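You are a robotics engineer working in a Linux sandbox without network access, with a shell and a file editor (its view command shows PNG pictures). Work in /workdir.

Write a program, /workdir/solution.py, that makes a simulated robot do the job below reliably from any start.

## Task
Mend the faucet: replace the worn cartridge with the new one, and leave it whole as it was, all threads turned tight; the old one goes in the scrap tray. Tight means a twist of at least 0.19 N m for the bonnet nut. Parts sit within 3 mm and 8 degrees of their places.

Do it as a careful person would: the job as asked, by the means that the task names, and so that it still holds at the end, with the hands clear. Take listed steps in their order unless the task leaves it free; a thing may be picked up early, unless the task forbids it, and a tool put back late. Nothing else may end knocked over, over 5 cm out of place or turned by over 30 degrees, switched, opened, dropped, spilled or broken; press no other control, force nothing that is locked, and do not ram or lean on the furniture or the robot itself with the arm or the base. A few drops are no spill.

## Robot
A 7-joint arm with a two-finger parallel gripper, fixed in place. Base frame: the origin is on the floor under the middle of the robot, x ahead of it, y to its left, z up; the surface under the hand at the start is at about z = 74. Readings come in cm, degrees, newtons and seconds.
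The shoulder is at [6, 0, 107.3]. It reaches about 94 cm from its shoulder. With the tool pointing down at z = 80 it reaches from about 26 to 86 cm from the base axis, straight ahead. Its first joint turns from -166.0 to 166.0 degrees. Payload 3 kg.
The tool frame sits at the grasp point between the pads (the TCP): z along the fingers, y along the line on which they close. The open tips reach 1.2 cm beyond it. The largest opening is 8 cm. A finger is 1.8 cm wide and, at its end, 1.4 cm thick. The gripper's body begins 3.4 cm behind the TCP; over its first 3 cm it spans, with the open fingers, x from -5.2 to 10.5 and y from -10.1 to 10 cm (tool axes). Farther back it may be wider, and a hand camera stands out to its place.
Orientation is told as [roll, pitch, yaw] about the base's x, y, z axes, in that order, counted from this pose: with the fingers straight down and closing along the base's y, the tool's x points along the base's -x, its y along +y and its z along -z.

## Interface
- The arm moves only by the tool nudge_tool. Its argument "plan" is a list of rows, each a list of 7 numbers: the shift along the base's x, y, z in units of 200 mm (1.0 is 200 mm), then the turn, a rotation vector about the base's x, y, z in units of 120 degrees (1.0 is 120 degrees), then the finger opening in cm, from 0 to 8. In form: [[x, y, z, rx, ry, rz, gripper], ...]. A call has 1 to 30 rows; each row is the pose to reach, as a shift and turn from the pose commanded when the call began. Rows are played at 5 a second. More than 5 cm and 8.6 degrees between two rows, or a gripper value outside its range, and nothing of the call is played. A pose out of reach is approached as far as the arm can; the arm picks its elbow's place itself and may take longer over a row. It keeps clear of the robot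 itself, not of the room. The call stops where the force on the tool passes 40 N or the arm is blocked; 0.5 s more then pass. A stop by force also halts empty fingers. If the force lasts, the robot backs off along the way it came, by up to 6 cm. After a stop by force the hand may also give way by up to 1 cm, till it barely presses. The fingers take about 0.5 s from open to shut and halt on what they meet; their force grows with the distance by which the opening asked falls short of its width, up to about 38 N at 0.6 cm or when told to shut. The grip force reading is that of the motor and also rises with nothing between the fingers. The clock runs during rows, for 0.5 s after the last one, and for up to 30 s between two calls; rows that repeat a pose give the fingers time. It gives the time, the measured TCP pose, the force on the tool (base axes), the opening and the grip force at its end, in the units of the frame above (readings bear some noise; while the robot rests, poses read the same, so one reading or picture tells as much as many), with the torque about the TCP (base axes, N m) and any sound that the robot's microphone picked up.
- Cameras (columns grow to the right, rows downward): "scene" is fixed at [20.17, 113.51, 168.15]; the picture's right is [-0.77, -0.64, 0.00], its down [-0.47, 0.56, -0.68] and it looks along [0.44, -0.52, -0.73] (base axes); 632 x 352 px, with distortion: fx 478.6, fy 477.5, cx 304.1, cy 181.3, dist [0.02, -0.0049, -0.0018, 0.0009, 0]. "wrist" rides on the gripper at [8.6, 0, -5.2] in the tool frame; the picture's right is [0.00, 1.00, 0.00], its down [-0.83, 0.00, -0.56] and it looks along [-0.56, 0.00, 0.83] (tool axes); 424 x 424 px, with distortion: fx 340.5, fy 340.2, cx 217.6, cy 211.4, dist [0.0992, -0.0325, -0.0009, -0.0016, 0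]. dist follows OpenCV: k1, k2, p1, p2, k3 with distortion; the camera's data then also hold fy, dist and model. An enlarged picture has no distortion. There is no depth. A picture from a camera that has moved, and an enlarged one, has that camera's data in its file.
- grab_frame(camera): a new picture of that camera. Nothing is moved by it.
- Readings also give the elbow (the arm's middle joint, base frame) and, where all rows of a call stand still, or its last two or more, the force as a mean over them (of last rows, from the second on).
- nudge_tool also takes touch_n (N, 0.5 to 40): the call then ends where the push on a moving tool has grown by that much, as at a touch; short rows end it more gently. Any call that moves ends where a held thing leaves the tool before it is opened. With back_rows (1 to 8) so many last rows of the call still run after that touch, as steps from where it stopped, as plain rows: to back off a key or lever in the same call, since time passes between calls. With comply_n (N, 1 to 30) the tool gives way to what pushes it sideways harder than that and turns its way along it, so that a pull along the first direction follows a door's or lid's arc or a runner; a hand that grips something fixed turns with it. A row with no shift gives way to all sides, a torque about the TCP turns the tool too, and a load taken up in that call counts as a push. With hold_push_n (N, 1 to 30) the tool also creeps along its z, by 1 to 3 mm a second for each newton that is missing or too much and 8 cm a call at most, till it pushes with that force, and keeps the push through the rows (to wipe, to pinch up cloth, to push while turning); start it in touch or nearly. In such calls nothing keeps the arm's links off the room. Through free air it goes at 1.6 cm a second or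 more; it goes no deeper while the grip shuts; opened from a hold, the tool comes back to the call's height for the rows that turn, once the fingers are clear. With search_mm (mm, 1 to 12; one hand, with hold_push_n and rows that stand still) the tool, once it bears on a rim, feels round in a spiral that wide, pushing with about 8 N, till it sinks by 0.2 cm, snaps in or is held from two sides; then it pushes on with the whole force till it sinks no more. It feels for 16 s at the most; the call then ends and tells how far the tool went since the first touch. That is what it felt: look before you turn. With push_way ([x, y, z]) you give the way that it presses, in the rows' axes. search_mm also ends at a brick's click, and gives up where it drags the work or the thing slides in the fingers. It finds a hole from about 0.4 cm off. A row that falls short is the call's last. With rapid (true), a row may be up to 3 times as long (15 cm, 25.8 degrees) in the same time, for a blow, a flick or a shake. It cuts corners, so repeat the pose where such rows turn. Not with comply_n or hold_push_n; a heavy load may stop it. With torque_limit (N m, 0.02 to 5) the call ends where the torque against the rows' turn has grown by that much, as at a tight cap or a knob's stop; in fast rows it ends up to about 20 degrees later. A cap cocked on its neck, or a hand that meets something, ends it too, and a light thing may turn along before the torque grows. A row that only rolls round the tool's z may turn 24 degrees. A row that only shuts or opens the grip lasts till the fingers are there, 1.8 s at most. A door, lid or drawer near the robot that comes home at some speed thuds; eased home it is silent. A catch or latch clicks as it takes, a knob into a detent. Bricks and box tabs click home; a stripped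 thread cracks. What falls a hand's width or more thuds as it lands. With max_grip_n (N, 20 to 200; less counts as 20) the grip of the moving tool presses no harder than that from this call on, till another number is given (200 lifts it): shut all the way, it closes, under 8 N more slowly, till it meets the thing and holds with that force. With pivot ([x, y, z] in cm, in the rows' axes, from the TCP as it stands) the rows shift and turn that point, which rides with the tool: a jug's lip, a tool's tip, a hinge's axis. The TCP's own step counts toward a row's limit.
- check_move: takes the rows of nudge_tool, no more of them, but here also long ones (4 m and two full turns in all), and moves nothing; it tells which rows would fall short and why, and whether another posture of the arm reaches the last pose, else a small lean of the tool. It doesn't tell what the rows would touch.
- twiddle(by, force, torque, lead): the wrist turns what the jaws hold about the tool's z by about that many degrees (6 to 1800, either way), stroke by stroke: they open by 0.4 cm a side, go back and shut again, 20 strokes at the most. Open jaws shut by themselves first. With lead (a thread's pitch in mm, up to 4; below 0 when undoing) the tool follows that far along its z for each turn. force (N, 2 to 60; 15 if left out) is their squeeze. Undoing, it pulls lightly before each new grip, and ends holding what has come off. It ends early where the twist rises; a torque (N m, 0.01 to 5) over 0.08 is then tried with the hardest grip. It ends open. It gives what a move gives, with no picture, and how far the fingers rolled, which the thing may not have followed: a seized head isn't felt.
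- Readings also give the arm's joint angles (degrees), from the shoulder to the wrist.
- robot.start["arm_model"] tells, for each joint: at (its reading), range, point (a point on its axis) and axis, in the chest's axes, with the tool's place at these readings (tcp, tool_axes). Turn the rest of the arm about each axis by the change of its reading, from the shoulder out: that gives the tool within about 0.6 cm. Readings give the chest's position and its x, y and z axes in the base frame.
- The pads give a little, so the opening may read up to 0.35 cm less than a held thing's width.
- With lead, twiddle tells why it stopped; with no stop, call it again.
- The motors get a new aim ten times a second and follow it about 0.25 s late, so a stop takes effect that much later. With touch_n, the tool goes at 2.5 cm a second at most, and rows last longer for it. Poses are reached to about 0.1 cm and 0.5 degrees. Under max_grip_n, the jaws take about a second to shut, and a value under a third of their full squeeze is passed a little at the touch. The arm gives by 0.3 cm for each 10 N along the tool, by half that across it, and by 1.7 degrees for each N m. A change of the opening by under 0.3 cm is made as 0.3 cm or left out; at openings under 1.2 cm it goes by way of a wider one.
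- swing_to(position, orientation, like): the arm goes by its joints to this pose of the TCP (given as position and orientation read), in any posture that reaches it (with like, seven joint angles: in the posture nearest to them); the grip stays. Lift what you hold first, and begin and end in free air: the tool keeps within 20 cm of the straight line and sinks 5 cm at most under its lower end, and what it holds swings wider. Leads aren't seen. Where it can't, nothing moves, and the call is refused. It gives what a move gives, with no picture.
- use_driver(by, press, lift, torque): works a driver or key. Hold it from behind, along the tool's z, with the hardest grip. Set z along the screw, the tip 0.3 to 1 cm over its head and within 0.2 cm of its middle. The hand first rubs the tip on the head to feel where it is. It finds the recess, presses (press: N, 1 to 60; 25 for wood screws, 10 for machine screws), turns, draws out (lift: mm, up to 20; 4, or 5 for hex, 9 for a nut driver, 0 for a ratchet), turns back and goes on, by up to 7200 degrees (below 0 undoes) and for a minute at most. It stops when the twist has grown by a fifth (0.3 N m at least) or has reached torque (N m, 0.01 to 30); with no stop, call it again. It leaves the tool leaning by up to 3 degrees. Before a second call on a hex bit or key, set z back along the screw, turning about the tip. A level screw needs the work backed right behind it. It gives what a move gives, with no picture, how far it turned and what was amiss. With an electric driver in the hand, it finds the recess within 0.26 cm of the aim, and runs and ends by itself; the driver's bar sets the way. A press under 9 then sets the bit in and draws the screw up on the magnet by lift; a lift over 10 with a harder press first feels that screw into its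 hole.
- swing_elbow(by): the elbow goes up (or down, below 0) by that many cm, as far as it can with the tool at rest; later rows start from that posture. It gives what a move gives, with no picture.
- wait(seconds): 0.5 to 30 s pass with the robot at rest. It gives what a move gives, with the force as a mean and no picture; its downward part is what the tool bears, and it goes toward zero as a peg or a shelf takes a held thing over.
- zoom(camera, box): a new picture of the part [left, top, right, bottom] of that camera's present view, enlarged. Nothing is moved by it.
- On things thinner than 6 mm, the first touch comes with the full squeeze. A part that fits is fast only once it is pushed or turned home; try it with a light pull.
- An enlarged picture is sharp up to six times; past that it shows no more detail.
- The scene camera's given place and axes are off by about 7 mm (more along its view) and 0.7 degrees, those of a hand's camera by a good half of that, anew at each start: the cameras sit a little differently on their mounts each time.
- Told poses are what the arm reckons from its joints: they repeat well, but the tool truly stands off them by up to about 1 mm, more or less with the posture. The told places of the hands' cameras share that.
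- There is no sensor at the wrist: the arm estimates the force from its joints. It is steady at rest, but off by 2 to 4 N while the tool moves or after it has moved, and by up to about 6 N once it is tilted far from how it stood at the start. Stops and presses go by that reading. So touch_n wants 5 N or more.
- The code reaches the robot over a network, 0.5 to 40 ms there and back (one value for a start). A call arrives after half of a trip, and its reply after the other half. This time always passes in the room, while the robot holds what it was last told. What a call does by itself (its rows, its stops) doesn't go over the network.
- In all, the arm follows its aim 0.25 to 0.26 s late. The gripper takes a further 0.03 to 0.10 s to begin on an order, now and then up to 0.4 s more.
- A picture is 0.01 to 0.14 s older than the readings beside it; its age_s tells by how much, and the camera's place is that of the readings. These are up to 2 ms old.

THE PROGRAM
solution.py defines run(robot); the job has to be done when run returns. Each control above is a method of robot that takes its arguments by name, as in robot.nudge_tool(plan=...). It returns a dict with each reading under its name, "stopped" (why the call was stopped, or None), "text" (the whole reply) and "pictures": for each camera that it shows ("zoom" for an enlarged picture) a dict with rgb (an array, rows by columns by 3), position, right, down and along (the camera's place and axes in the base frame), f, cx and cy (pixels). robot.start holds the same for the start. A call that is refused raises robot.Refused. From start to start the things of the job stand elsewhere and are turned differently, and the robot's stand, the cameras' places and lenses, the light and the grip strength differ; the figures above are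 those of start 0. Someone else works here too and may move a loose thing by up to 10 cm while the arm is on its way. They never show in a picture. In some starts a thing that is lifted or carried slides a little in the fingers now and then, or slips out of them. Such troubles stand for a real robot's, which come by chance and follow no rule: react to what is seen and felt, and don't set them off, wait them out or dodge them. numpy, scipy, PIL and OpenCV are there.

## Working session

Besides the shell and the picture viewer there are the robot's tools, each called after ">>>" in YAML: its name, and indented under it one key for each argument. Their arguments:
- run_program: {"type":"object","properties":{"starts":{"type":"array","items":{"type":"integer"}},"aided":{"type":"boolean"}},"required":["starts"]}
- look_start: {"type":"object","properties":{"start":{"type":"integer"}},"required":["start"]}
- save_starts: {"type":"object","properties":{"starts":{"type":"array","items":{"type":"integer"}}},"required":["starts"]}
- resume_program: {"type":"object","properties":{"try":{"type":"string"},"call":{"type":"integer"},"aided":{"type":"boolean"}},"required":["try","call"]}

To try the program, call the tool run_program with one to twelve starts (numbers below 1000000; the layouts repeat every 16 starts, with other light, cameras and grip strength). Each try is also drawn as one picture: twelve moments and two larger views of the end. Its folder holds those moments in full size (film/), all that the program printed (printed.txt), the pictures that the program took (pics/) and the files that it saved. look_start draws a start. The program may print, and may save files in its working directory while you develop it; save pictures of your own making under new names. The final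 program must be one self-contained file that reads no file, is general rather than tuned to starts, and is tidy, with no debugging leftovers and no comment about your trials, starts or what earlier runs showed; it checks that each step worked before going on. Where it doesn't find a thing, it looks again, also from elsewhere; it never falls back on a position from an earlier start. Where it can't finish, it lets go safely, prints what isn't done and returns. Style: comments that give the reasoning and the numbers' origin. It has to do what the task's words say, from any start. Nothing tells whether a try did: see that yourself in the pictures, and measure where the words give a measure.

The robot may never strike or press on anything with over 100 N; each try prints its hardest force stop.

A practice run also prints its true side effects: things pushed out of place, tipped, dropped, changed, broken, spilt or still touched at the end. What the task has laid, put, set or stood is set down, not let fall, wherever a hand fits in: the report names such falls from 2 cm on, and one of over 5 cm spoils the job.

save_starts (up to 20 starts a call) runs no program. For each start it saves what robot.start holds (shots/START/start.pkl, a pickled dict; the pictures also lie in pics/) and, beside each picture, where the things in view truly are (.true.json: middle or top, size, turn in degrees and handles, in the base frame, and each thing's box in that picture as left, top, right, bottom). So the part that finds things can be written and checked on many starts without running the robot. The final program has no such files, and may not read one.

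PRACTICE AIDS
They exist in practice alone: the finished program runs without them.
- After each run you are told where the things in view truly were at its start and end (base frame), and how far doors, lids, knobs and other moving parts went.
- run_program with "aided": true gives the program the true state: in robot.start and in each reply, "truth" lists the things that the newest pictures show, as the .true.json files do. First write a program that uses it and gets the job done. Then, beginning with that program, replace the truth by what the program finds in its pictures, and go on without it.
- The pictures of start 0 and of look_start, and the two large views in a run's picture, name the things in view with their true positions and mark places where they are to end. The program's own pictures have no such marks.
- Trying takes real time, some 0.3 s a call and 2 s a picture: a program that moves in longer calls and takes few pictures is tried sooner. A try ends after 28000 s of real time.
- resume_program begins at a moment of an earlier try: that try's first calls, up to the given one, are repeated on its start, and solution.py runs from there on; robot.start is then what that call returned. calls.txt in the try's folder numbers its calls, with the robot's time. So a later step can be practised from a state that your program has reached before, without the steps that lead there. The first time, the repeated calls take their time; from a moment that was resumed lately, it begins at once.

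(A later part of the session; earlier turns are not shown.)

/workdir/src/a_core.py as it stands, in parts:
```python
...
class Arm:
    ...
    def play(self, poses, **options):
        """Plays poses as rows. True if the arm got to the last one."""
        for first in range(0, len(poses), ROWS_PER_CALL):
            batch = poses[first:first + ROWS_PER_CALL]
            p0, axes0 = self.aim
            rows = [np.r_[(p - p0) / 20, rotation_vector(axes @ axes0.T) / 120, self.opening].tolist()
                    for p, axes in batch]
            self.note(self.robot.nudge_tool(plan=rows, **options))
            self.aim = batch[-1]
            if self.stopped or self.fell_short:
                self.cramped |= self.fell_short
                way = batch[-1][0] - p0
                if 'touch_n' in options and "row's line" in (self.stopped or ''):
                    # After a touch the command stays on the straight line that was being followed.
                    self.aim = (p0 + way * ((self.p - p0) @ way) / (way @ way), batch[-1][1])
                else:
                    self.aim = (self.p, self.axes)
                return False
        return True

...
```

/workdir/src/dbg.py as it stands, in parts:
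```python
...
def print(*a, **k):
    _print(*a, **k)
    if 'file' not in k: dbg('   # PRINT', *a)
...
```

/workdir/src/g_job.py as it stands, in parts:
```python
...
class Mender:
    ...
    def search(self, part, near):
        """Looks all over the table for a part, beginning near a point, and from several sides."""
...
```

>>> run_program:
  starts: [212,213,214,215,1316,2717,4118,5519,70020,81421,92822,104223]

```text
start 212: the program ran to its end; ended at 729 s after 421 calls; force stops 0; side effects: none; picture: runs/047_start212/film.png
truly, at the start (base frame, cm): new cartridge middle [75.0, 35.0, 78.1], turned 143.0 degrees; faucet handle middle [61.4, 45.0, 93.2], turned -90.0 degrees; trim dome middle [65.0, 45.0, 88.7], turned -90.0 degrees; scrap tray top [66.0, 12.0, 74.4], turned -90.0 degrees
truly, at the end (base frame, cm): faucet handle middle [61.4, 45.0, 93.3], turned -90.0 degrees; trim dome middle [65.0, 45.0, 88.7], turned -89.0 degrees; worn cartridge middle [66.0, 11.9, 78.5], turned -85.0 degrees; scrap tray top [66.0, 12.0, 74.4], turned -90.0 degrees
the bonnet nut holds 0.41 N m
the faucet is mended

start 213: the program ran to its end; ended at 740 s after 423 calls; force stops 0; side effects: none; picture: runs/047_start213/film.png
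truly, at the start (base frame, cm): new cartridge middle [18.8, 62.4, 78.1], turned -89.0 degrees; faucet handle middle [0.0, 66.4, 93.2], turned 0.0 degrees; trim dome middle [0.0, 70.0, 88.7], turned 0.0 degrees; scrap tray top [33.0, 71.0, 74.4], turned 0.0 degrees
truly, at the end (base frame, cm): faucet handle middle [0.0, 66.4, 93.3], turned 0.0 degrees; trim dome middle [0.0, 70.0, 88.7], turned 0.0 degrees; worn cartridge middle [32.9, 71.1, 78.5], turned 0.0 degrees; scrap tray top [33.0, 71.0, 74.4], turned 0.0 degrees
the bonnet nut holds 0.33 N m
the faucet is mended

start 214: the program ran to its end; ended at 905 s after 509 calls; force stops 0; side effects: none; picture: runs/047_start214/film.png
truly, at the start (base frame, cm): new cartridge middle [12.8, 78.9, 78.1], turned 106.0 degrees; faucet handle middle [0.0, 66.4, 93.2], turned 0.0 degrees; trim dome middle [0.0, 70.0, 88.7], turned 0.0 degrees; scrap tray top [33.0, 71.0, 74.4], turned 0.0 degrees
truly, at the end (base frame, cm): faucet handle middle [0.0, 66.4, 93.3], turned 0.0 degrees; trim dome middle [0.0, 70.0, 88.7], turned 1.0 degrees; worn cartridge middle [32.9, 70.9, 78.5], turned -1.0 degrees; scrap tray top [33.0, 71.0, 74.4], turned 0.0 degrees
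the bonnet nut holds 0.39 N m
the handle slipped out of the fingers; trying again
the faucet is mended

start 215: the program ran to its end; ended at 788 s after 460 calls; force stops 0; side effects: none; picture: runs/047_start215/film.png
truly, at the start (base frame, cm): new cartridge middle [54.3, 23.0, 78.1], turned -60.0 degrees; faucet handle middle [61.4, 40.0, 93.2], turned -90.0 degrees; trim dome middle [65.0, 40.0, 88.7], turned -90.0 degrees; scrap tray top [66.0, 7.0, 74.4], turned -90.0 degrees
truly, at the end (base frame, cm): faucet handle middle [61.4, 40.0, 93.3], turned -90.0 degrees; trim dome middle [65.0, 40.0, 88.7], turned -89.0 degrees; worn cartridge middle [66.1, 6.9, 78.5], turned -84.0 degrees; scrap tray top [66.0, 7.0, 74.4], turned -90.0 degrees
the bonnet nut holds 0.32 N m
the faucet is mended

start 1316: the program ran to its end; ended at 752 s after 432 calls; force stops 0; side effects: none; picture: runs/047_start1316/film.png
truly, at the start (base frame, cm): new cartridge middle [75.0, 35.0, 78.1], turned 143.0 degrees; faucet handle middle [61.4, 45.0, 93.2], turned -90.0 degrees; trim dome middle [65.0, 45.0, 88.7], turned -90.0 degrees; scrap tray top [66.0, 12.0, 74.4], turned -90.0 degrees; scrap tray middle [66.0, 12.0, 75.5], turned -90.0 degrees
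truly, at the end (base frame, cm): faucet handle middle [61.4, 45.0, 93.3], turned -90.0 degrees; trim dome middle [65.0, 45.0, 88.7], turned -90.0 degrees; worn cartridge middle [66.0, 12.0, 78.5], turned -90.0 degrees; scrap tray top [66.0, 12.0, 74.4], turned -90.0 degrees
the pressure ring is no longer where it was; trying again
the bonnet nut holds 0.31 N m
the faucet is mended

start 2717: the program ran to its end; ended at 722 s after 417 calls; force stops 0; side effects: none; picture: runs/047_start2717/film.png
truly, at the start (base frame, cm): new cartridge middle [71.6, 21.1, 78.1], turned 133.0 degrees; faucet handle middle [66.4, 40.0, 93.2], turned -90.0 degrees; trim dome middle [70.0, 40.0, 88.7], turned -90.0 degrees; scrap tray top [71.0, 7.0, 74.4], turned -90.0 degrees
truly, at the end (base frame, cm): faucet handle middle [66.4, 40.0, 93.3], turned -90.0 degrees; trim dome middle [70.0, 40.0, 88.7], turned -90.0 degrees; worn cartridge middle [71.0, 6.9, 78.5], turned -90.0 degrees; scrap tray top [71.0, 7.0, 74.4], turned -90.0 degrees
the bonnet nut holds 0.30 N m
the faucet is mended

start 4118: the program ran to its end; ended at 1350 s after 789 calls; force stops 0; side effects: none; picture: runs/047_start4118/film.png
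truly, at the start (base frame, cm): new cartridge middle [12.8, 78.9, 78.1], turned 106.0 degrees; faucet handle middle [0.0, 66.4, 93.2], turned 0.0 degrees; trim dome middle [0.0, 70.0, 88.7], turned 0.0 degrees; scrap tray top [33.0, 71.0, 74.4], turned 0.0 degrees
truly, at the end (base frame, cm): faucet handle middle [0.0, 66.4, 93.3], turned 0.0 degrees; trim dome middle [0.0, 70.0, 88.7], turned 56.0 degrees; worn cartridge middle [35.7, 71.5, 76.2], turned 68.0 degrees; scrap tray top [35.5, 71.4, 74.4], turned 10.0 degrees
the worn cartridge slipped out of the fingers; trying again
the fingers missed the worn cartridge; trying again
the fingers missed the worn cartridge; trying again
the fingers missed the worn cartridge; trying again
the fingers missed the worn cartridge; trying again
the fingers missed the worn cartridge; trying again
the bonnet nut holds 0.47 N m
the hand met something over the limit ring; trying again
the faucet is mended

start 5519: the program ran to its end; ended at 727 s after 421 calls; force stops 0; side effects: none; picture: runs/047_start5519/film.png
truly, at the start (base frame, cm): new cartridge middle [75.4, 34.4, 78.1], turned 74.0 degrees; faucet handle middle [61.4, 45.0, 93.2], turned -90.0 degrees; trim dome middle [65.0, 45.0, 88.7], turned -90.0 degrees; scrap tray top [61.4, 25.2, 74.4], turned -99.0 degrees
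truly, at the end (base frame, cm): faucet handle middle [61.4, 45.0, 93.3], turned -90.0 degrees; trim dome middle [65.0, 45.0, 88.7], turned -90.0 degrees; worn cartridge middle [61.4, 25.1, 78.5], turned -90.0 degrees; scrap tray top [61.4, 25.2, 74.4], turned -99.0 degrees; scrap tray middle [61.4, 25.2, 75.5], turned -99.0 degrees
the bonnet nut holds 0.56 N m
the faucet is mended

start 70020: the program ran to its end; ended at 833 s after 468 calls; force stops 0; side effects: none; picture: runs/047_start70020/film.png
truly, at the start (base frame, cm): new cartridge middle [75.0, 35.0, 78.1], turned 143.0 degrees; faucet handle middle [61.4, 45.0, 93.2], turned -90.0 degrees; trim dome middle [65.0, 45.0, 88.7], turned -90.0 degrees; scrap tray top [66.0, 12.0, 74.4], turned -90.0 degrees; scrap tray middle [66.0, 12.0, 75.5], turned -90.0 degrees
truly, at the end (base frame, cm): faucet handle middle [61.4, 44.8, 93.3], turned -88.0 degrees; trim dome middle [65.0, 45.0, 88.7], turned -90.0 degrees; worn cartridge middle [66.0, 12.0, 78.5], turned -90.0 degrees; scrap tray top [66.0, 12.0, 74.4], turned -90.0 degrees
the bonnet nut holds 0.34 N m
the handle slipped out of the fingers; trying again
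the handle is no longer where it was; trying again
the faucet is mended

start 81421: the program ran to its end; ended at 731 s after 414 calls; force stops 0; side effects: none; picture: runs/047_start81421/film.png
truly, at the start (base frame, cm): new cartridge middle [71.6, 21.1, 78.1], turned 133.0 degrees; faucet handle middle [66.4, 40.0, 93.2], turned -90.0 degrees; trim dome middle [70.0, 40.0, 88.7], turned -90.0 degrees; scrap tray top [71.0, 7.0, 74.4], turned -90.0 degrees
truly, at the end (base frame, cm): faucet handle middle [66.4, 39.9, 93.3], turned -89.0 degrees; trim dome middle [70.0, 40.0, 88.7], turned -90.0 degrees; worn cartridge middle [71.1, 6.9, 78.5], turned -90.0 degrees; scrap tray top [71.0, 7.0, 74.4], turned -90.0 degrees
the bonnet nut holds 0.35 N m
the faucet is mended

start 92822: the program ran to its end; ended at 925 s after 549 calls; force stops 1, the hardest at 40 N; side effects: none; picture: runs/047_start92822/film.png
truly, at the start (base frame, cm): new cartridge middle [12.8, 78.9, 78.1], turned 106.0 degrees; faucet handle middle [0.0, 66.4, 93.2], turned 0.0 degrees; trim dome middle [0.0, 70.0, 88.7], turned 0.0 degrees; scrap tray top [33.0, 71.0, 74.4], turned 0.0 degrees
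truly, at the end (base frame, cm): faucet handle middle [0.0, 66.4, 93.3], turned 0.0 degrees; trim dome middle [0.0, 70.0, 88.7], turned 0.0 degrees; worn cartridge middle [33.0, 71.1, 78.5], turned 0.0 degrees; scrap tray top [33.0, 71.0, 74.4], turned 0.0 degrees
the new cartridge slipped out of the fingers; trying again
the new cartridge slipped out of the fingers; trying again
the new cartridge slipped out of the fingers; trying again
the new cartridge slipped out of the fingers; trying again
the pressure ring slipped out of the fingers; trying again
the bonnet nut holds 0.50 N m
the faucet is mended

start 104223: the program ran to its end; ended at 728 s after 420 calls; force stops 0; side effects: none; picture: runs/047_start104223/film.png
truly, at the start (base frame, cm): new cartridge middle [75.4, 34.4, 78.1], turned 74.0 degrees; faucet handle middle [61.4, 45.0, 93.2], turned -90.0 degrees; trim dome middle [65.0, 45.0, 88.7], turned -90.0 degrees; scrap tray top [61.4, 25.2, 74.4], turned -99.0 degrees; scrap tray middle [61.4, 25.2, 75.5], turned -99.0 degrees
truly, at the end (base frame, cm): faucet handle middle [61.4, 45.0, 93.3], turned -90.0 degrees; trim dome middle [65.0, 45.0, 88.7], turned -90.0 degrees; worn cartridge middle [61.4, 25.2, 78.5], turned -90.0 degrees; scrap tray top [61.4, 25.2, 74.4], turned -99.0 degrees; scrap tray middle [61.4, 25.2, 75.5], turned -99.0 degrees
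the bonnet nut holds 0.34 N m
the faucet is mended
```

View /workdir/runs/047_start4118/film.png

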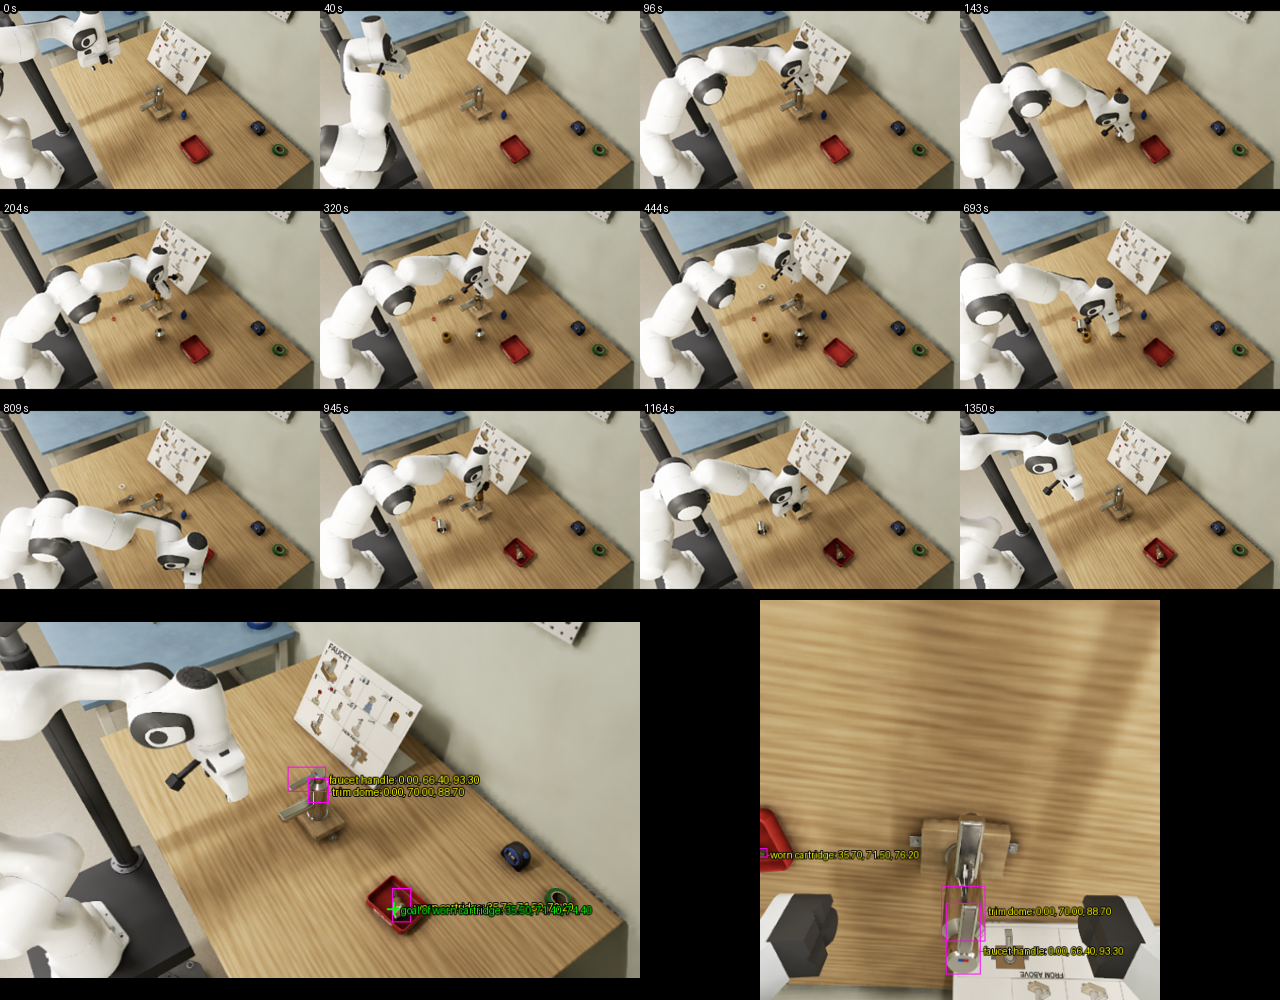

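View /workdir/runs/047_start92822/film.png

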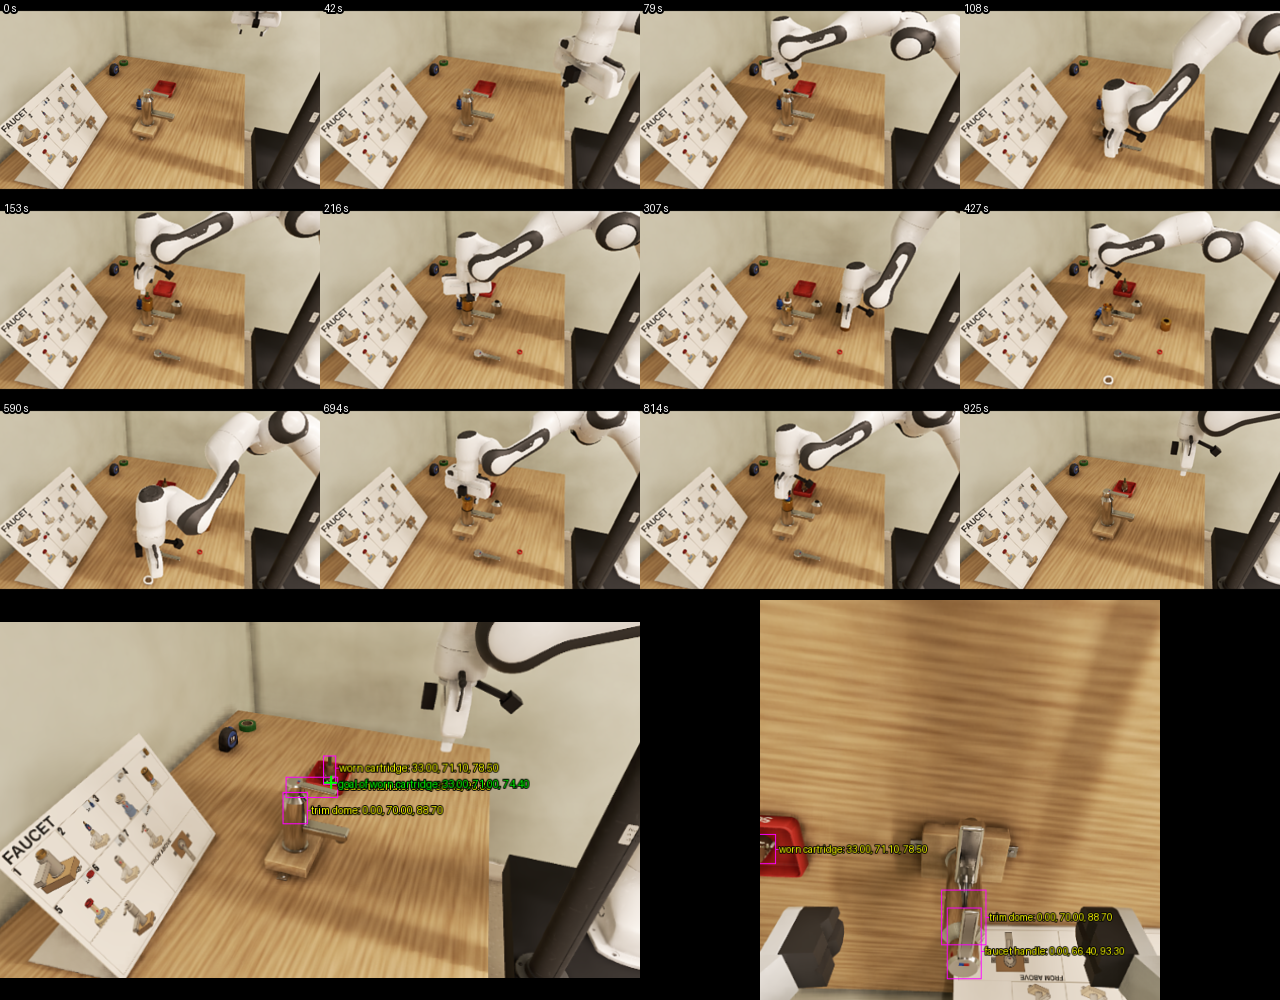

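```bash
cd /workdir && cmp solution.py runs/047_start4118/solution.py && echo same; for s in 4118 92822; do echo == $s; cat runs/047_start$s/printed.txt; grep -E "wait|swing" runs/047_start$s/calls.txt | tr '\n' ';'; echo; ls runs/047_start$s/pics | grep png | wc -l; done; ls runs/047_start4118/pics | head; cat tools/mont.py
```

```text
same
== 4118
the worn cartridge slipped out of the fingers; trying again
the fingers missed the worn cartridge; trying again
the fingers missed the worn cartridge; trying again
the fingers missed the worn cartridge; trying again
the fingers missed the worn cartridge; trying again
the fingers missed the worn cartridge; trying again
the bonnet nut holds 0.47 N m
the hand met something over the limit ring; trying again
the faucet is mended
42 56.4 s swing_to;205 357.9 s wait;
311
== 92822
the new cartridge slipped out of the fingers; trying again
the new cartridge slipped out of the fingers; trying again
the new cartridge slipped out of the fingers; trying again
the new cartridge slipped out of the fingers; trying again
the pressure ring slipped out of the fingers; trying again
the bonnet nut holds 0.50 N m
the faucet is mended
44 58.4 s swing_to;244 409.4 s wait;359 600.7 s wait;
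148
000_scene.json
000_scene.png
000_wrist.json
000_wrist.png
002_wrist.json
002_wrist.png
003_zoom.json
003_zoom.png
006_zoom.json
006_zoom.png
import sys
from PIL import Image, ImageDraw
# mont.py out cols cell files...
out, cols, cell = sys.argv[1], int(sys.argv[2]), int(sys.argv[3])
fs = sys.argv[4:]
ims=[]
for f in fs:
    im=Image.open(f).convert('RGB'); s=cell/im.width
    im=im.resize((cell,int(im.height*s)),Image.LANCZOS)
    d=ImageDraw.Draw(im); d.text((2,2),'/'.join(f.split('/')[-3:]).replace('pics/','').replace('.png',''),fill=(255,255,0))
    ims.append(im)
h=max(i.height for i in ims); rows=(len(ims)+cols-1)//cols
M=Image.new('RGB',(cols*cell,rows*h))
for k,i in enumerate(ims): M.paste(i,((k%cols)*cell,(k//cols)*h))
M.save(out)
```

```bash
cd /workdir && d=runs/047_start4118; awk '$1>=195 && $1<=300' $d/calls.txt | sed 's/nudge_tool/n/;s/ s / /' | tr '\n' ';'; echo; f=$(ls $d/pics/*.png | awk -F/ '{n=substr($4,1,3)+0; if(n>=196 && n<=310) print}' | head -48); python tools/mont.py tmp/m.png 8 240 $f
d=runs/047_start92822; awk '$1>=232 && $1<=345' $d/calls.txt | sed 's/nudge_tool/n/;s/ s / /' | tr '\n' ';'; f=$(ls $d/pics/*.png | awk -F/ '{n=substr($4,1,3)+0; if(n>=230 && n<=345) print}' | head -48); python tools/mont.py tmp/m2.png 8 240 $f
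```

```text
195 340.1 zoom;196 343.9 n;197 343.9 zoom;198 345.8 n;199 348.3 n;200 351.5 n;201 352.8 n;202 354.3 n;203 355.0 n;204 356.4 n;205 357.9 wait;206 359.3 n;207 360.6 n;208 362.6 n;209 362.6 zoom;210 364.3 n;211 364.3 grab_frame;212 364.5 zoom;213 366.1 zoom;214 367.6 zoom;215 369.3 zoom;216 374.7 n;217 374.7 grab_frame;218 374.9 zoom;219 377.4 zoom;220 379.1 zoom;221 380.8 zoom;222 386.1 n;223 386.2 grab_frame;224 386.3 zoom;225 388.2 zoom;226 389.9 zoom;227 391.8 zoom;228 396.0 n;229 396.1 grab_frame;230 396.2 zoom;231 398.9 zoom;232 400.6 zoom;233 402.3 zoom;234 407.4 n;235 407.4 grab_frame;236 407.6 zoom;237 409.3 zoom;238 411.1 zoom;239 412.8 zoom;240 417.1 n;241 417.1 grab_frame;242 417.3 zoom;243 419.0 zoom;244 420.9 zoom;245 422.6 zoom;246 427.5 n;247 427.5 zoom;248 430.4 n;249 430.4 zoom;250 438.0 n;251 438.1 grab_frame;252 438.2 zoom;253 440.9 zoom;254 442.6 zoom;255 444.3 zoom;256 448.8 n;257 448.8 grab_frame;258 449.0 zoom;259 451.4 zoom;260 453.0 zoom;261 454.6 zoom;262 460.3 n;263 460.3 grab_frame;264 460.4 zoom;265 463.0 zoom;266 464.6 zoom;267 466.3 zoom;268 472.6 n;269 475.9 n;270 476.0 grab_frame;271 476.1 zoom;272 478.9 zoom;273 480.6 zoom;274 483.3 zoom;275 490.6 n;276 492.8 n;277 492.8 grab_frame;278 492.9 zoom;279 494.7 zoom;280 497.1 zoom;281 499.6 zoom;282 505.5 n;283 505.5 grab_frame;284 505.7 zoom;285 507.4 zoom;286 509.1 zoom;287 511.5 zoom;288 516.6 n;289 516.6 grab_frame;290 516.8 zoom;291 519.3 zoom;292 521.0 zoom;293 523.6 zoom;294 528.2 n;295 528.3 zoom;296 531.1 n;297 531.1 zoom;298 537.0 n;299 537.0 zoom;300 544.4 n;
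232 393.8 n;233 395.1 n;234 396.9 n;235 396.9 zoom;236 398.9 n;237 398.9 zoom;238 401.6 n;239 401.6 zoom;240 404.9 n;241 404.9 zoom;242 406.3 n;243 407.9 n;244 409.4 wait;245 410.7 n;246 412.1 n;247 413.9 n;248 413.9 zoom;249 415.8 n;250 415.9 zoom;251 418.5 n;252 418.6 zoom;253 421.8 n;254 421.9 zoom;255 423.3 n;256 424.6 n;257 426.0 n;258 427.3 n;259 429.1 n;260 429.1 zoom;261 431.3 n;262 431.3 grab_frame;263 431.5 zoom;264 436.6 n;265 436.7 zoom;266 439.7 n;267 439.7 zoom;268 450.3 n;269 450.3 zoom;270 453.0 n;271 453.0 zoom;272 455.2 n;273 455.3 zoom;274 456.9 n;275 458.4 n;276 459.7 n;277 461.1 n;278 462.9 n;279 462.9 zoom;280 464.6 n;281 464.6 grab_frame;282 464.8 zoom;283 467.0 zoom;284 471.9 n;285 472.0 zoom;286 475.0 n;287 475.0 zoom;288 481.2 n;289 481.2 zoom;290 483.9 n;291 483.9 zoom;292 487.6 n;293 487.6 zoom;294 489.0 n;295 490.5 n;296 490.5 zoom;297 492.0 zoom;298 498.1 n;299 500.8 n;300 500.8 zoom;301 504.5 n;302 507.1 n;303 510.0 n;304 510.7 n;305 512.4 n;306 513.8 n;307 518.4 n;308 520.5 n;309 520.5 zoom;310 524.0 n;311 524.0 zoom;312 526.7 n;313 526.7 zoom;314 529.2 n;315 529.2 zoom;316 530.6 n;317 532.0 n;318 532.0 zoom;319 533.2 zoom;320 539.1 n;321 539.9 n;322 539.9 zoom;323 542.6 n;324 545.2 n;325 548.1 n;326 548.8 n;327 550.1 n;328 551.5 n;329 555.1 n;330 555.1 zoom;331 557.3 n;332 557.3 zoom;333 559.9 n;334 560.0 zoom;335 563.2 n;336 563.3 zoom;337 564.7 n;338 566.1 n;339 566.1 zoom;340 572.1 n;341 572.1 zoom;342 574.9 n;343 579.4 n;344 580.1 n;345 581.4 n;
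```

View /workdir/tmp/m.png

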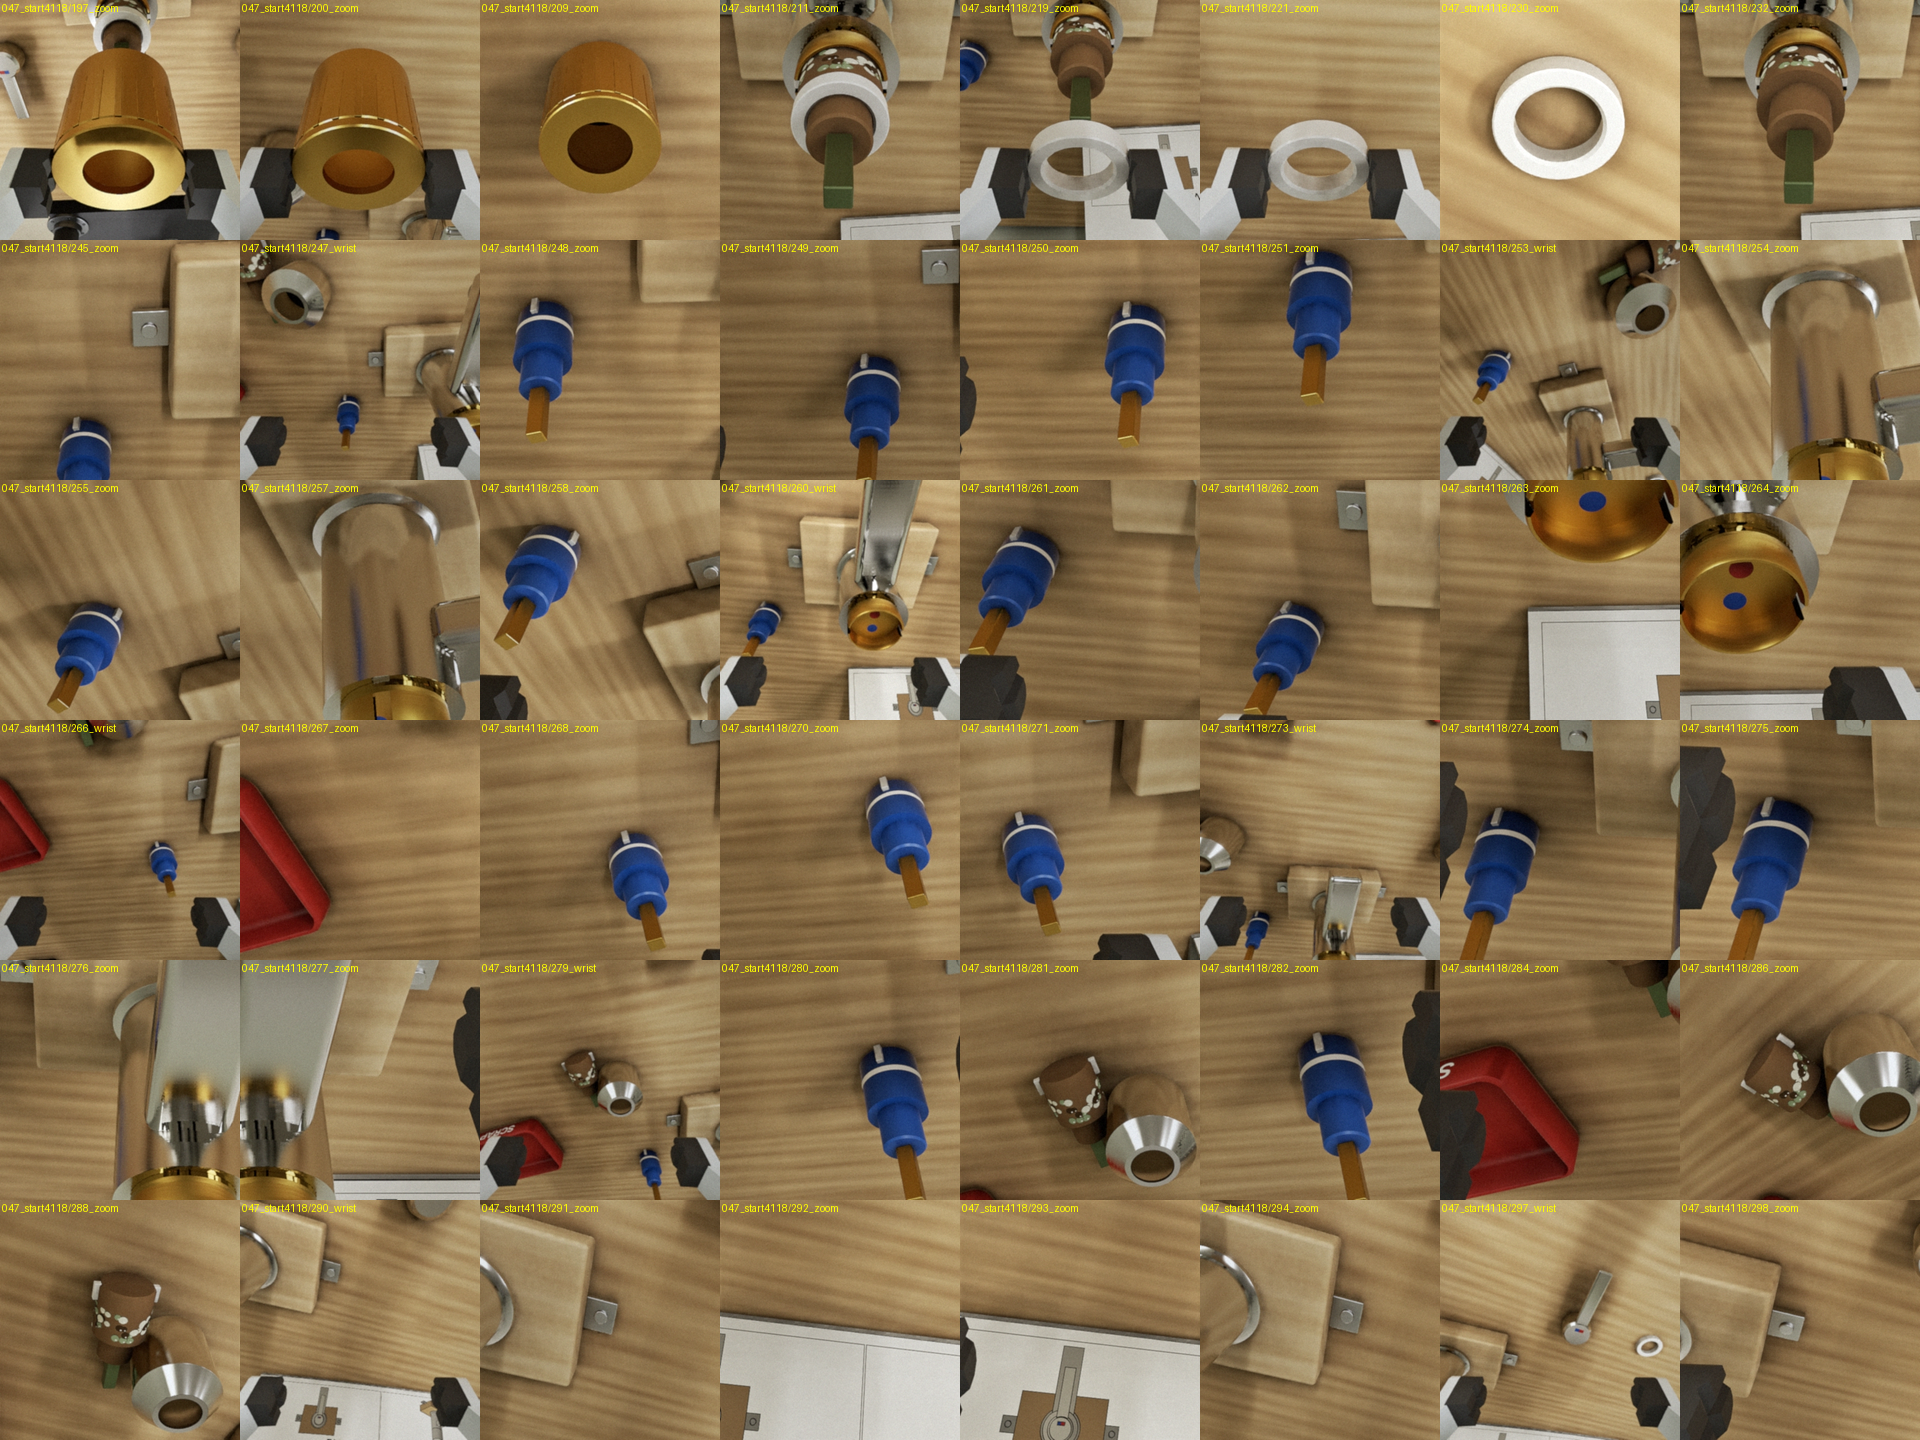

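View /workdir/tmp/m2.png

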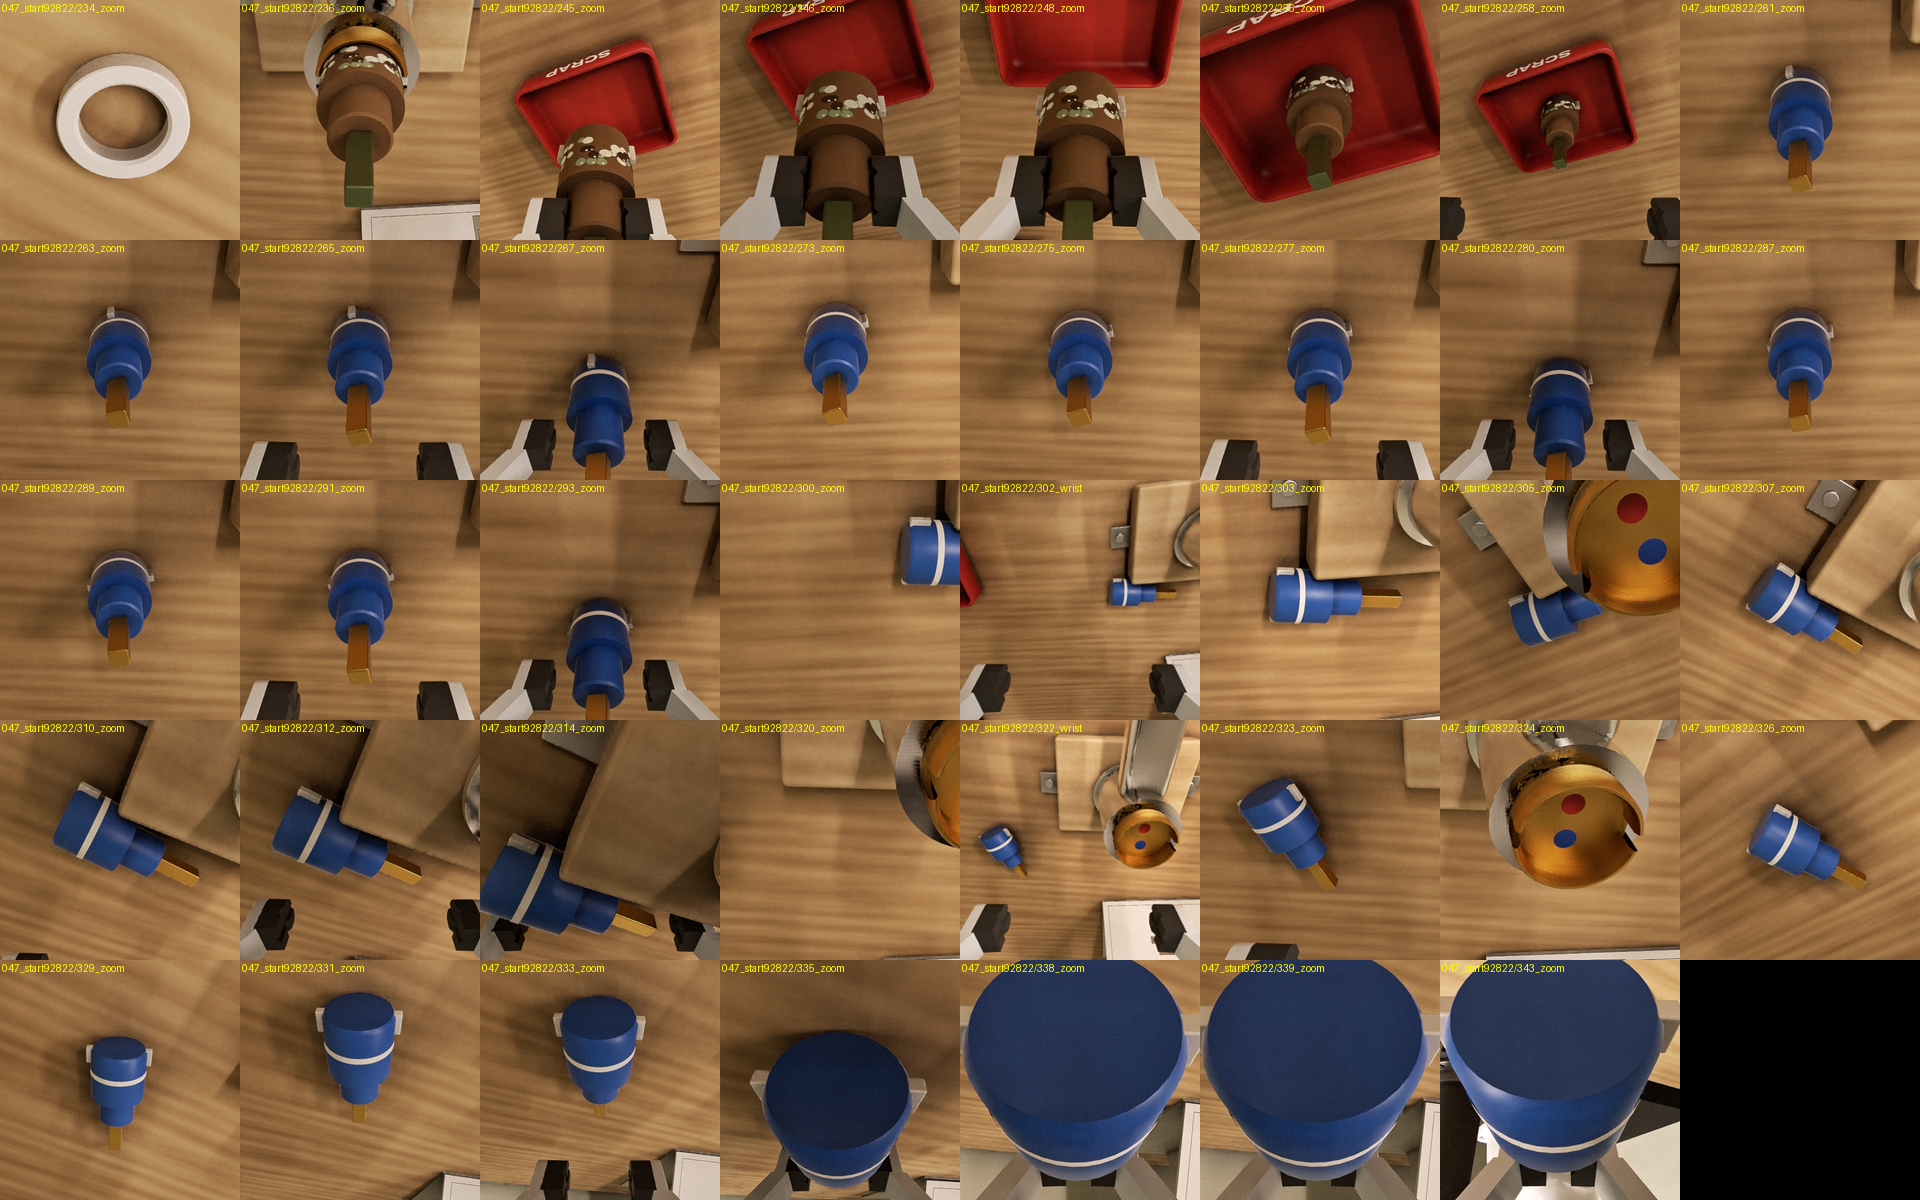

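```bash
cd /workdir && python - <<'E'
import glob,re,os
for d in sorted(glob.glob('runs/0[34]*_*')):
    if not os.path.exists(d+'/log.txt'): continue
    L=open(d+'/log.txt').read().split('\n')
    for i,l in enumerate(L):
        if 'PRINT' in l and 'slipped out' in l:
            prev=[x for x in L[:i] if re.match(r'\d+ ',x) and ' w ' in x][-2:]
            p=prev[-1]; 
            w=re.search(r' w ([\d.]+) ([\d.]+)',p).groups()
            q=prev[0] if 'check' in p.split()[1] else p
            z=re.search(r' p \[[^\]]*, ([\d.]+)\]',p).group(1)
            print(d[5:],l.split('the ')[1].split(' slipped')[0],'w',*w,'z',z,q.split()[1][12:50],'LEFT' if 'left the tool' in q else 'STOP' if 'STOP' in q else '-')
E
```

```text
030_start49 bonnet nut w 0.0 24.3 z 82.21 pick<bring<_trial<one LEFT
030_start55 bonnet nut w 0.0 24.1 z 83.09 pick<bring<_trial<one LEFT
030_start55 bonnet nut w 0.0 26.4 z 81.28 feel_to<set_down<park<bring<_trial LEFT
030_start58 handle w 0.0 23.0 z 85.79 l<set_down<park<bring<_trial<one LEFT
030_start58 worn cartridge w 0.0 23.6 z 82.21 pick<bring<_trial<one LEFT
031_start64 worn cartridge w 0.0 24.8 z 86.5 l<set_down<park<bring<_trial<one LEFT
031_start68 handle w 0.0 26.3 z 86.77 l<set_down<park<bring<_trial<one LEFT
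034_start70 dome w 0.0 29.3 z 99.33 rise<pick<bring<one LEFT
034_start70 limit ring w 0.0 28.7 z 85.27 l<set_down<park<bring<one LEFT
034_start70 bonnet nut w 0.0 18.8 z 94.02 l<insert<bring<one LEFT
034_start70 bonnet nut w 0.0 27.4 z 88.65 l<set_down<park<insert<bring<one LEFT
034_start73 worn cartridge w 0.0 30.0 z 92.91 l<face<locate<scrap<bring<one LEFT
034_start76 handle w 0.0 24.4 z 98.1 l<set_down<park<bring<one LEFT
034_start78 limit ring w 0.0 23.8 z 76.08 feel_to<set_down<park<bring<one LEFT
034_start80 pressure ring w 0.0 27.9 z 76.04 feel_to<set_down<park<bring<one LEFT
036_start73 pressure ring w 0.0 29.5 z 85.34 l<insert<bring<one LEFT
036_start86 handle w 0.0 32.0 z 85.92 l<set_down<park<bring<one LEFT
036_start86 limit ring w 0.0 32.1 z 88.92 l<insert<bring<one LEFT
036_start86 handle w 0.0 30.8 z 88.06 l<set_down<park<insert<bring<one LEFT
036_start87 pressure ring w 0.0 29.6 z 85.47 l<set_down<park<bring<one LEFT
036_start88 dome w 0.0 27.4 z 85.11 pick<bring<one LEFT
036_start91 dome w 0.0 24.9 z 91.35 l<set_down<park<bring<one LEFT
036_start91 limit ring w 0.0 26.1 z 87.38 l<set_down<park<bring<one LEFT
036_start91 pressure ring w 0.0 25.2 z 85.44 l<set_down<park<bring<one LEFT
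036_start91 bonnet nut w 0.0 24.0 z 89.1 l<insert<bring<one LEFT
041_start93 handle w 0.0 33.3 z 86.44 l<set_down<park<bring<_trial<one LEFT
041_start93 handle w 0.0 30.5 z 86.59 l<set_down<park<bring<_trial<one LEFT
041_start95 new cartridge w 0.0 24.6 z 86.54 l<set_down<park<bring<_trial<one LEFT
044_start100 bonnet nut w 0.0 33.7 z 88.96 l<set_down<park<bring<one LEFT
044_start102 new cartridge w 0.0 30.3 z 85.03 draw_back<pick<bring<one LEFT
044_start102 new cartridge w 0.0 30.9 z 81.27 l<set_down<park<insert<bring<one LEFT
044_start102 limit ring w 0.0 30.2 z 86.57 l<insert<bring<one LEFT
044_start105 limit ring w 0.0 22.9 z 81.38 draw_back<pick<bring<one LEFT
044_start98 new cartridge w 0.0 24.9 z 84.96 draw_back<pick<bring<one LEFT
045_start109 dome w 0.0 28.4 z 82.27 feel_to<set_down<park<bring<one LEFT
045_start110 dome w 0.0 27.8 z 89.19 l<set_down<park<bring<one LEFT
045_start110 bonnet nut w 0.0 30.2 z 92.01 l<set_down<park<bring<one LEFT
045_start110 pressure ring w 0.0 19.9 z 85.39 l<insert<bring<one LEFT
045_start117 pressure ring w 0.0 30.0 z 85.39 l<insert<bring<one LEFT
045_start118 handle w 0.0 30.2 z 81.67 draw_back<pick<bring<one LEFT
045_start119 handle w 0.0 27.8 z 85.83 l<set_down<park<bring<one LEFT
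045_start119 limit ring w 0.0 28.4 z 85.35 l<set_down<park<bring<one LEFT
```

```bash
cd /workdir && for r in 044_start102 044_start98 045_start118; do grep -B3 -m1 "slipped out" runs/$r/log.txt | grep -v "^  *T" | sed 's/ o \[.*\] Tz/ Tz/; s/J \[[^]]*\]//' | cut -c1-260; done; d=runs/047_start92822; awk '$1>=212 && $1<=233' $d/calls.txt | sed 's/nudge_tool/n/;s/ s / /' | tr '\n' ';'
```

```text
230 check<draw_back<pick<bring<one {'seconds': 1.0} t 397.1 p [12.73, 78.96, 85.03] Tz -0.07 w 0.0 30.3   
   # PRINT the new cartridge slipped out of the fingers; trying again
1001 follow<line<draw_back<pick<bring<one  t 1411.0 p [63.94, -16.01, 84.97] Tz -0.14 w 0.0 24.8  STOP stopped in row 4: the held thing left the tool; the commanded pose is now t 
1002 check<draw_back<pick<bring<one {'seconds': 1.0} t 1412.5 p [63.96, -16.02, 84.96] Tz -0.14 w 0.0 24.9   
   # PRINT the new cartridge slipped out of the fingers; trying again
400 follow<line<draw_back<pick<bring<one  t 687.6 p [-16.03, 59.88, 81.68] Tz 0.03 w 0.0 30.0  STOP stopped in row 4: the held thing left the tool; the commanded pose is now t 
401 check<draw_back<pick<bring<one {'seconds': 1.0} t 689.1 p [-16.01, 59.88, 81.67] Tz -0.07 w 0.0 30.2   
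   # PRINT the handle slipped out of the fingers; trying again
212 365.6 n;213 368.2 n;214 371.2 n;215 371.9 n;216 373.2 n;217 374.6 n;218 376.6 n;219 376.6 zoom;220 378.5 n;221 378.5 zoom;222 381.8 n;223 381.8 zoom;224 383.7 n;225 383.7 zoom;226 386.4 n;227 386.4 zoom;228 389.6 n;229 389.7 zoom;230 391.1 n;231 392.4 n;232 393.8 n;233 395.1 n;
```

```bash
cd /workdir && cp solution.py tmp/final_047.py && cat > solution.py <<'E'
def run(robot):
    s = robot.start
    print({k: s[k] for k in ('t', 'position', 'grip_width', 'grasp_force', 'contact_force', 'stopped')})
    print([t for t in robot.grab_frame(camera='wrist').get('truth', []) if 'new' in t['name']])
    robot.grab_frame(camera='scene')
E
```

```text
(no output)
```

>>> resume_program:
  try: "047_start92822"
  call: 231
  aided: true

```text
start 92822: the program ran to its end; ended at 393 s after 2 calls; force stops 1, the hardest at 40 N; side effects: none; picture: runs/048_start92822/film.png
truly, at the start (base frame, cm): new cartridge middle [12.8, 78.9, 78.1], turned 106.0 degrees; faucet handle middle [0.0, 66.4, 93.2], turned 0.0 degrees; trim dome middle [0.0, 70.0, 88.7], turned 0.0 degrees; scrap tray top [33.0, 71.0, 74.4], turned 0.0 degrees
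truly, at the end (base frame, cm): new cartridge middle [12.7, 79.0, 78.6], turned 24.0 degrees; pressure ring middle [-28.0, 59.9, 74.4], turned 0.0 degrees; limit ring middle [-7.9, 44.0, 74.4], turned 0.0 degrees; faucet handle middle [-15.9, 56.2, 75.3], turned 0.0 degrees; bonnet nut middle [8.0, 43.9, 76.4], turned -54.0 degrees; trim dome middle [16.1, 59.9, 77.2], turned 0.0 degrees; worn cartridge middle [33.0, 71.1, 78.5], turned 0.0 degrees; scrap tray top [33.0, 71.0, 74.4], turned 0.0 degrees; scrap tray middle [33.0, 71.0, 75.5], turned 0.0 degrees; leaflet middle [-21.7, 98.8, 87.3], turned 5.0 degrees; tape measure middle [42.0, 108.0, 77.3], turned -5.0 degrees
{'t': 392.4, 'position': [12.71, 78.96, 85.0], 'grip_width': 0.0, 'grasp_force': 29.5, 'contact_force': [-0.2, -0.5, -0.9], 'stopped': None}
[{'name': 'new cartridge', 'centre': [12.7, 79.0, 78.9], 'size': [4.0, 3.5, 8.2], 'yaw': 29.0, 'tilt': 0, 'foot_top_z': [74.8, 83.0]}]
```

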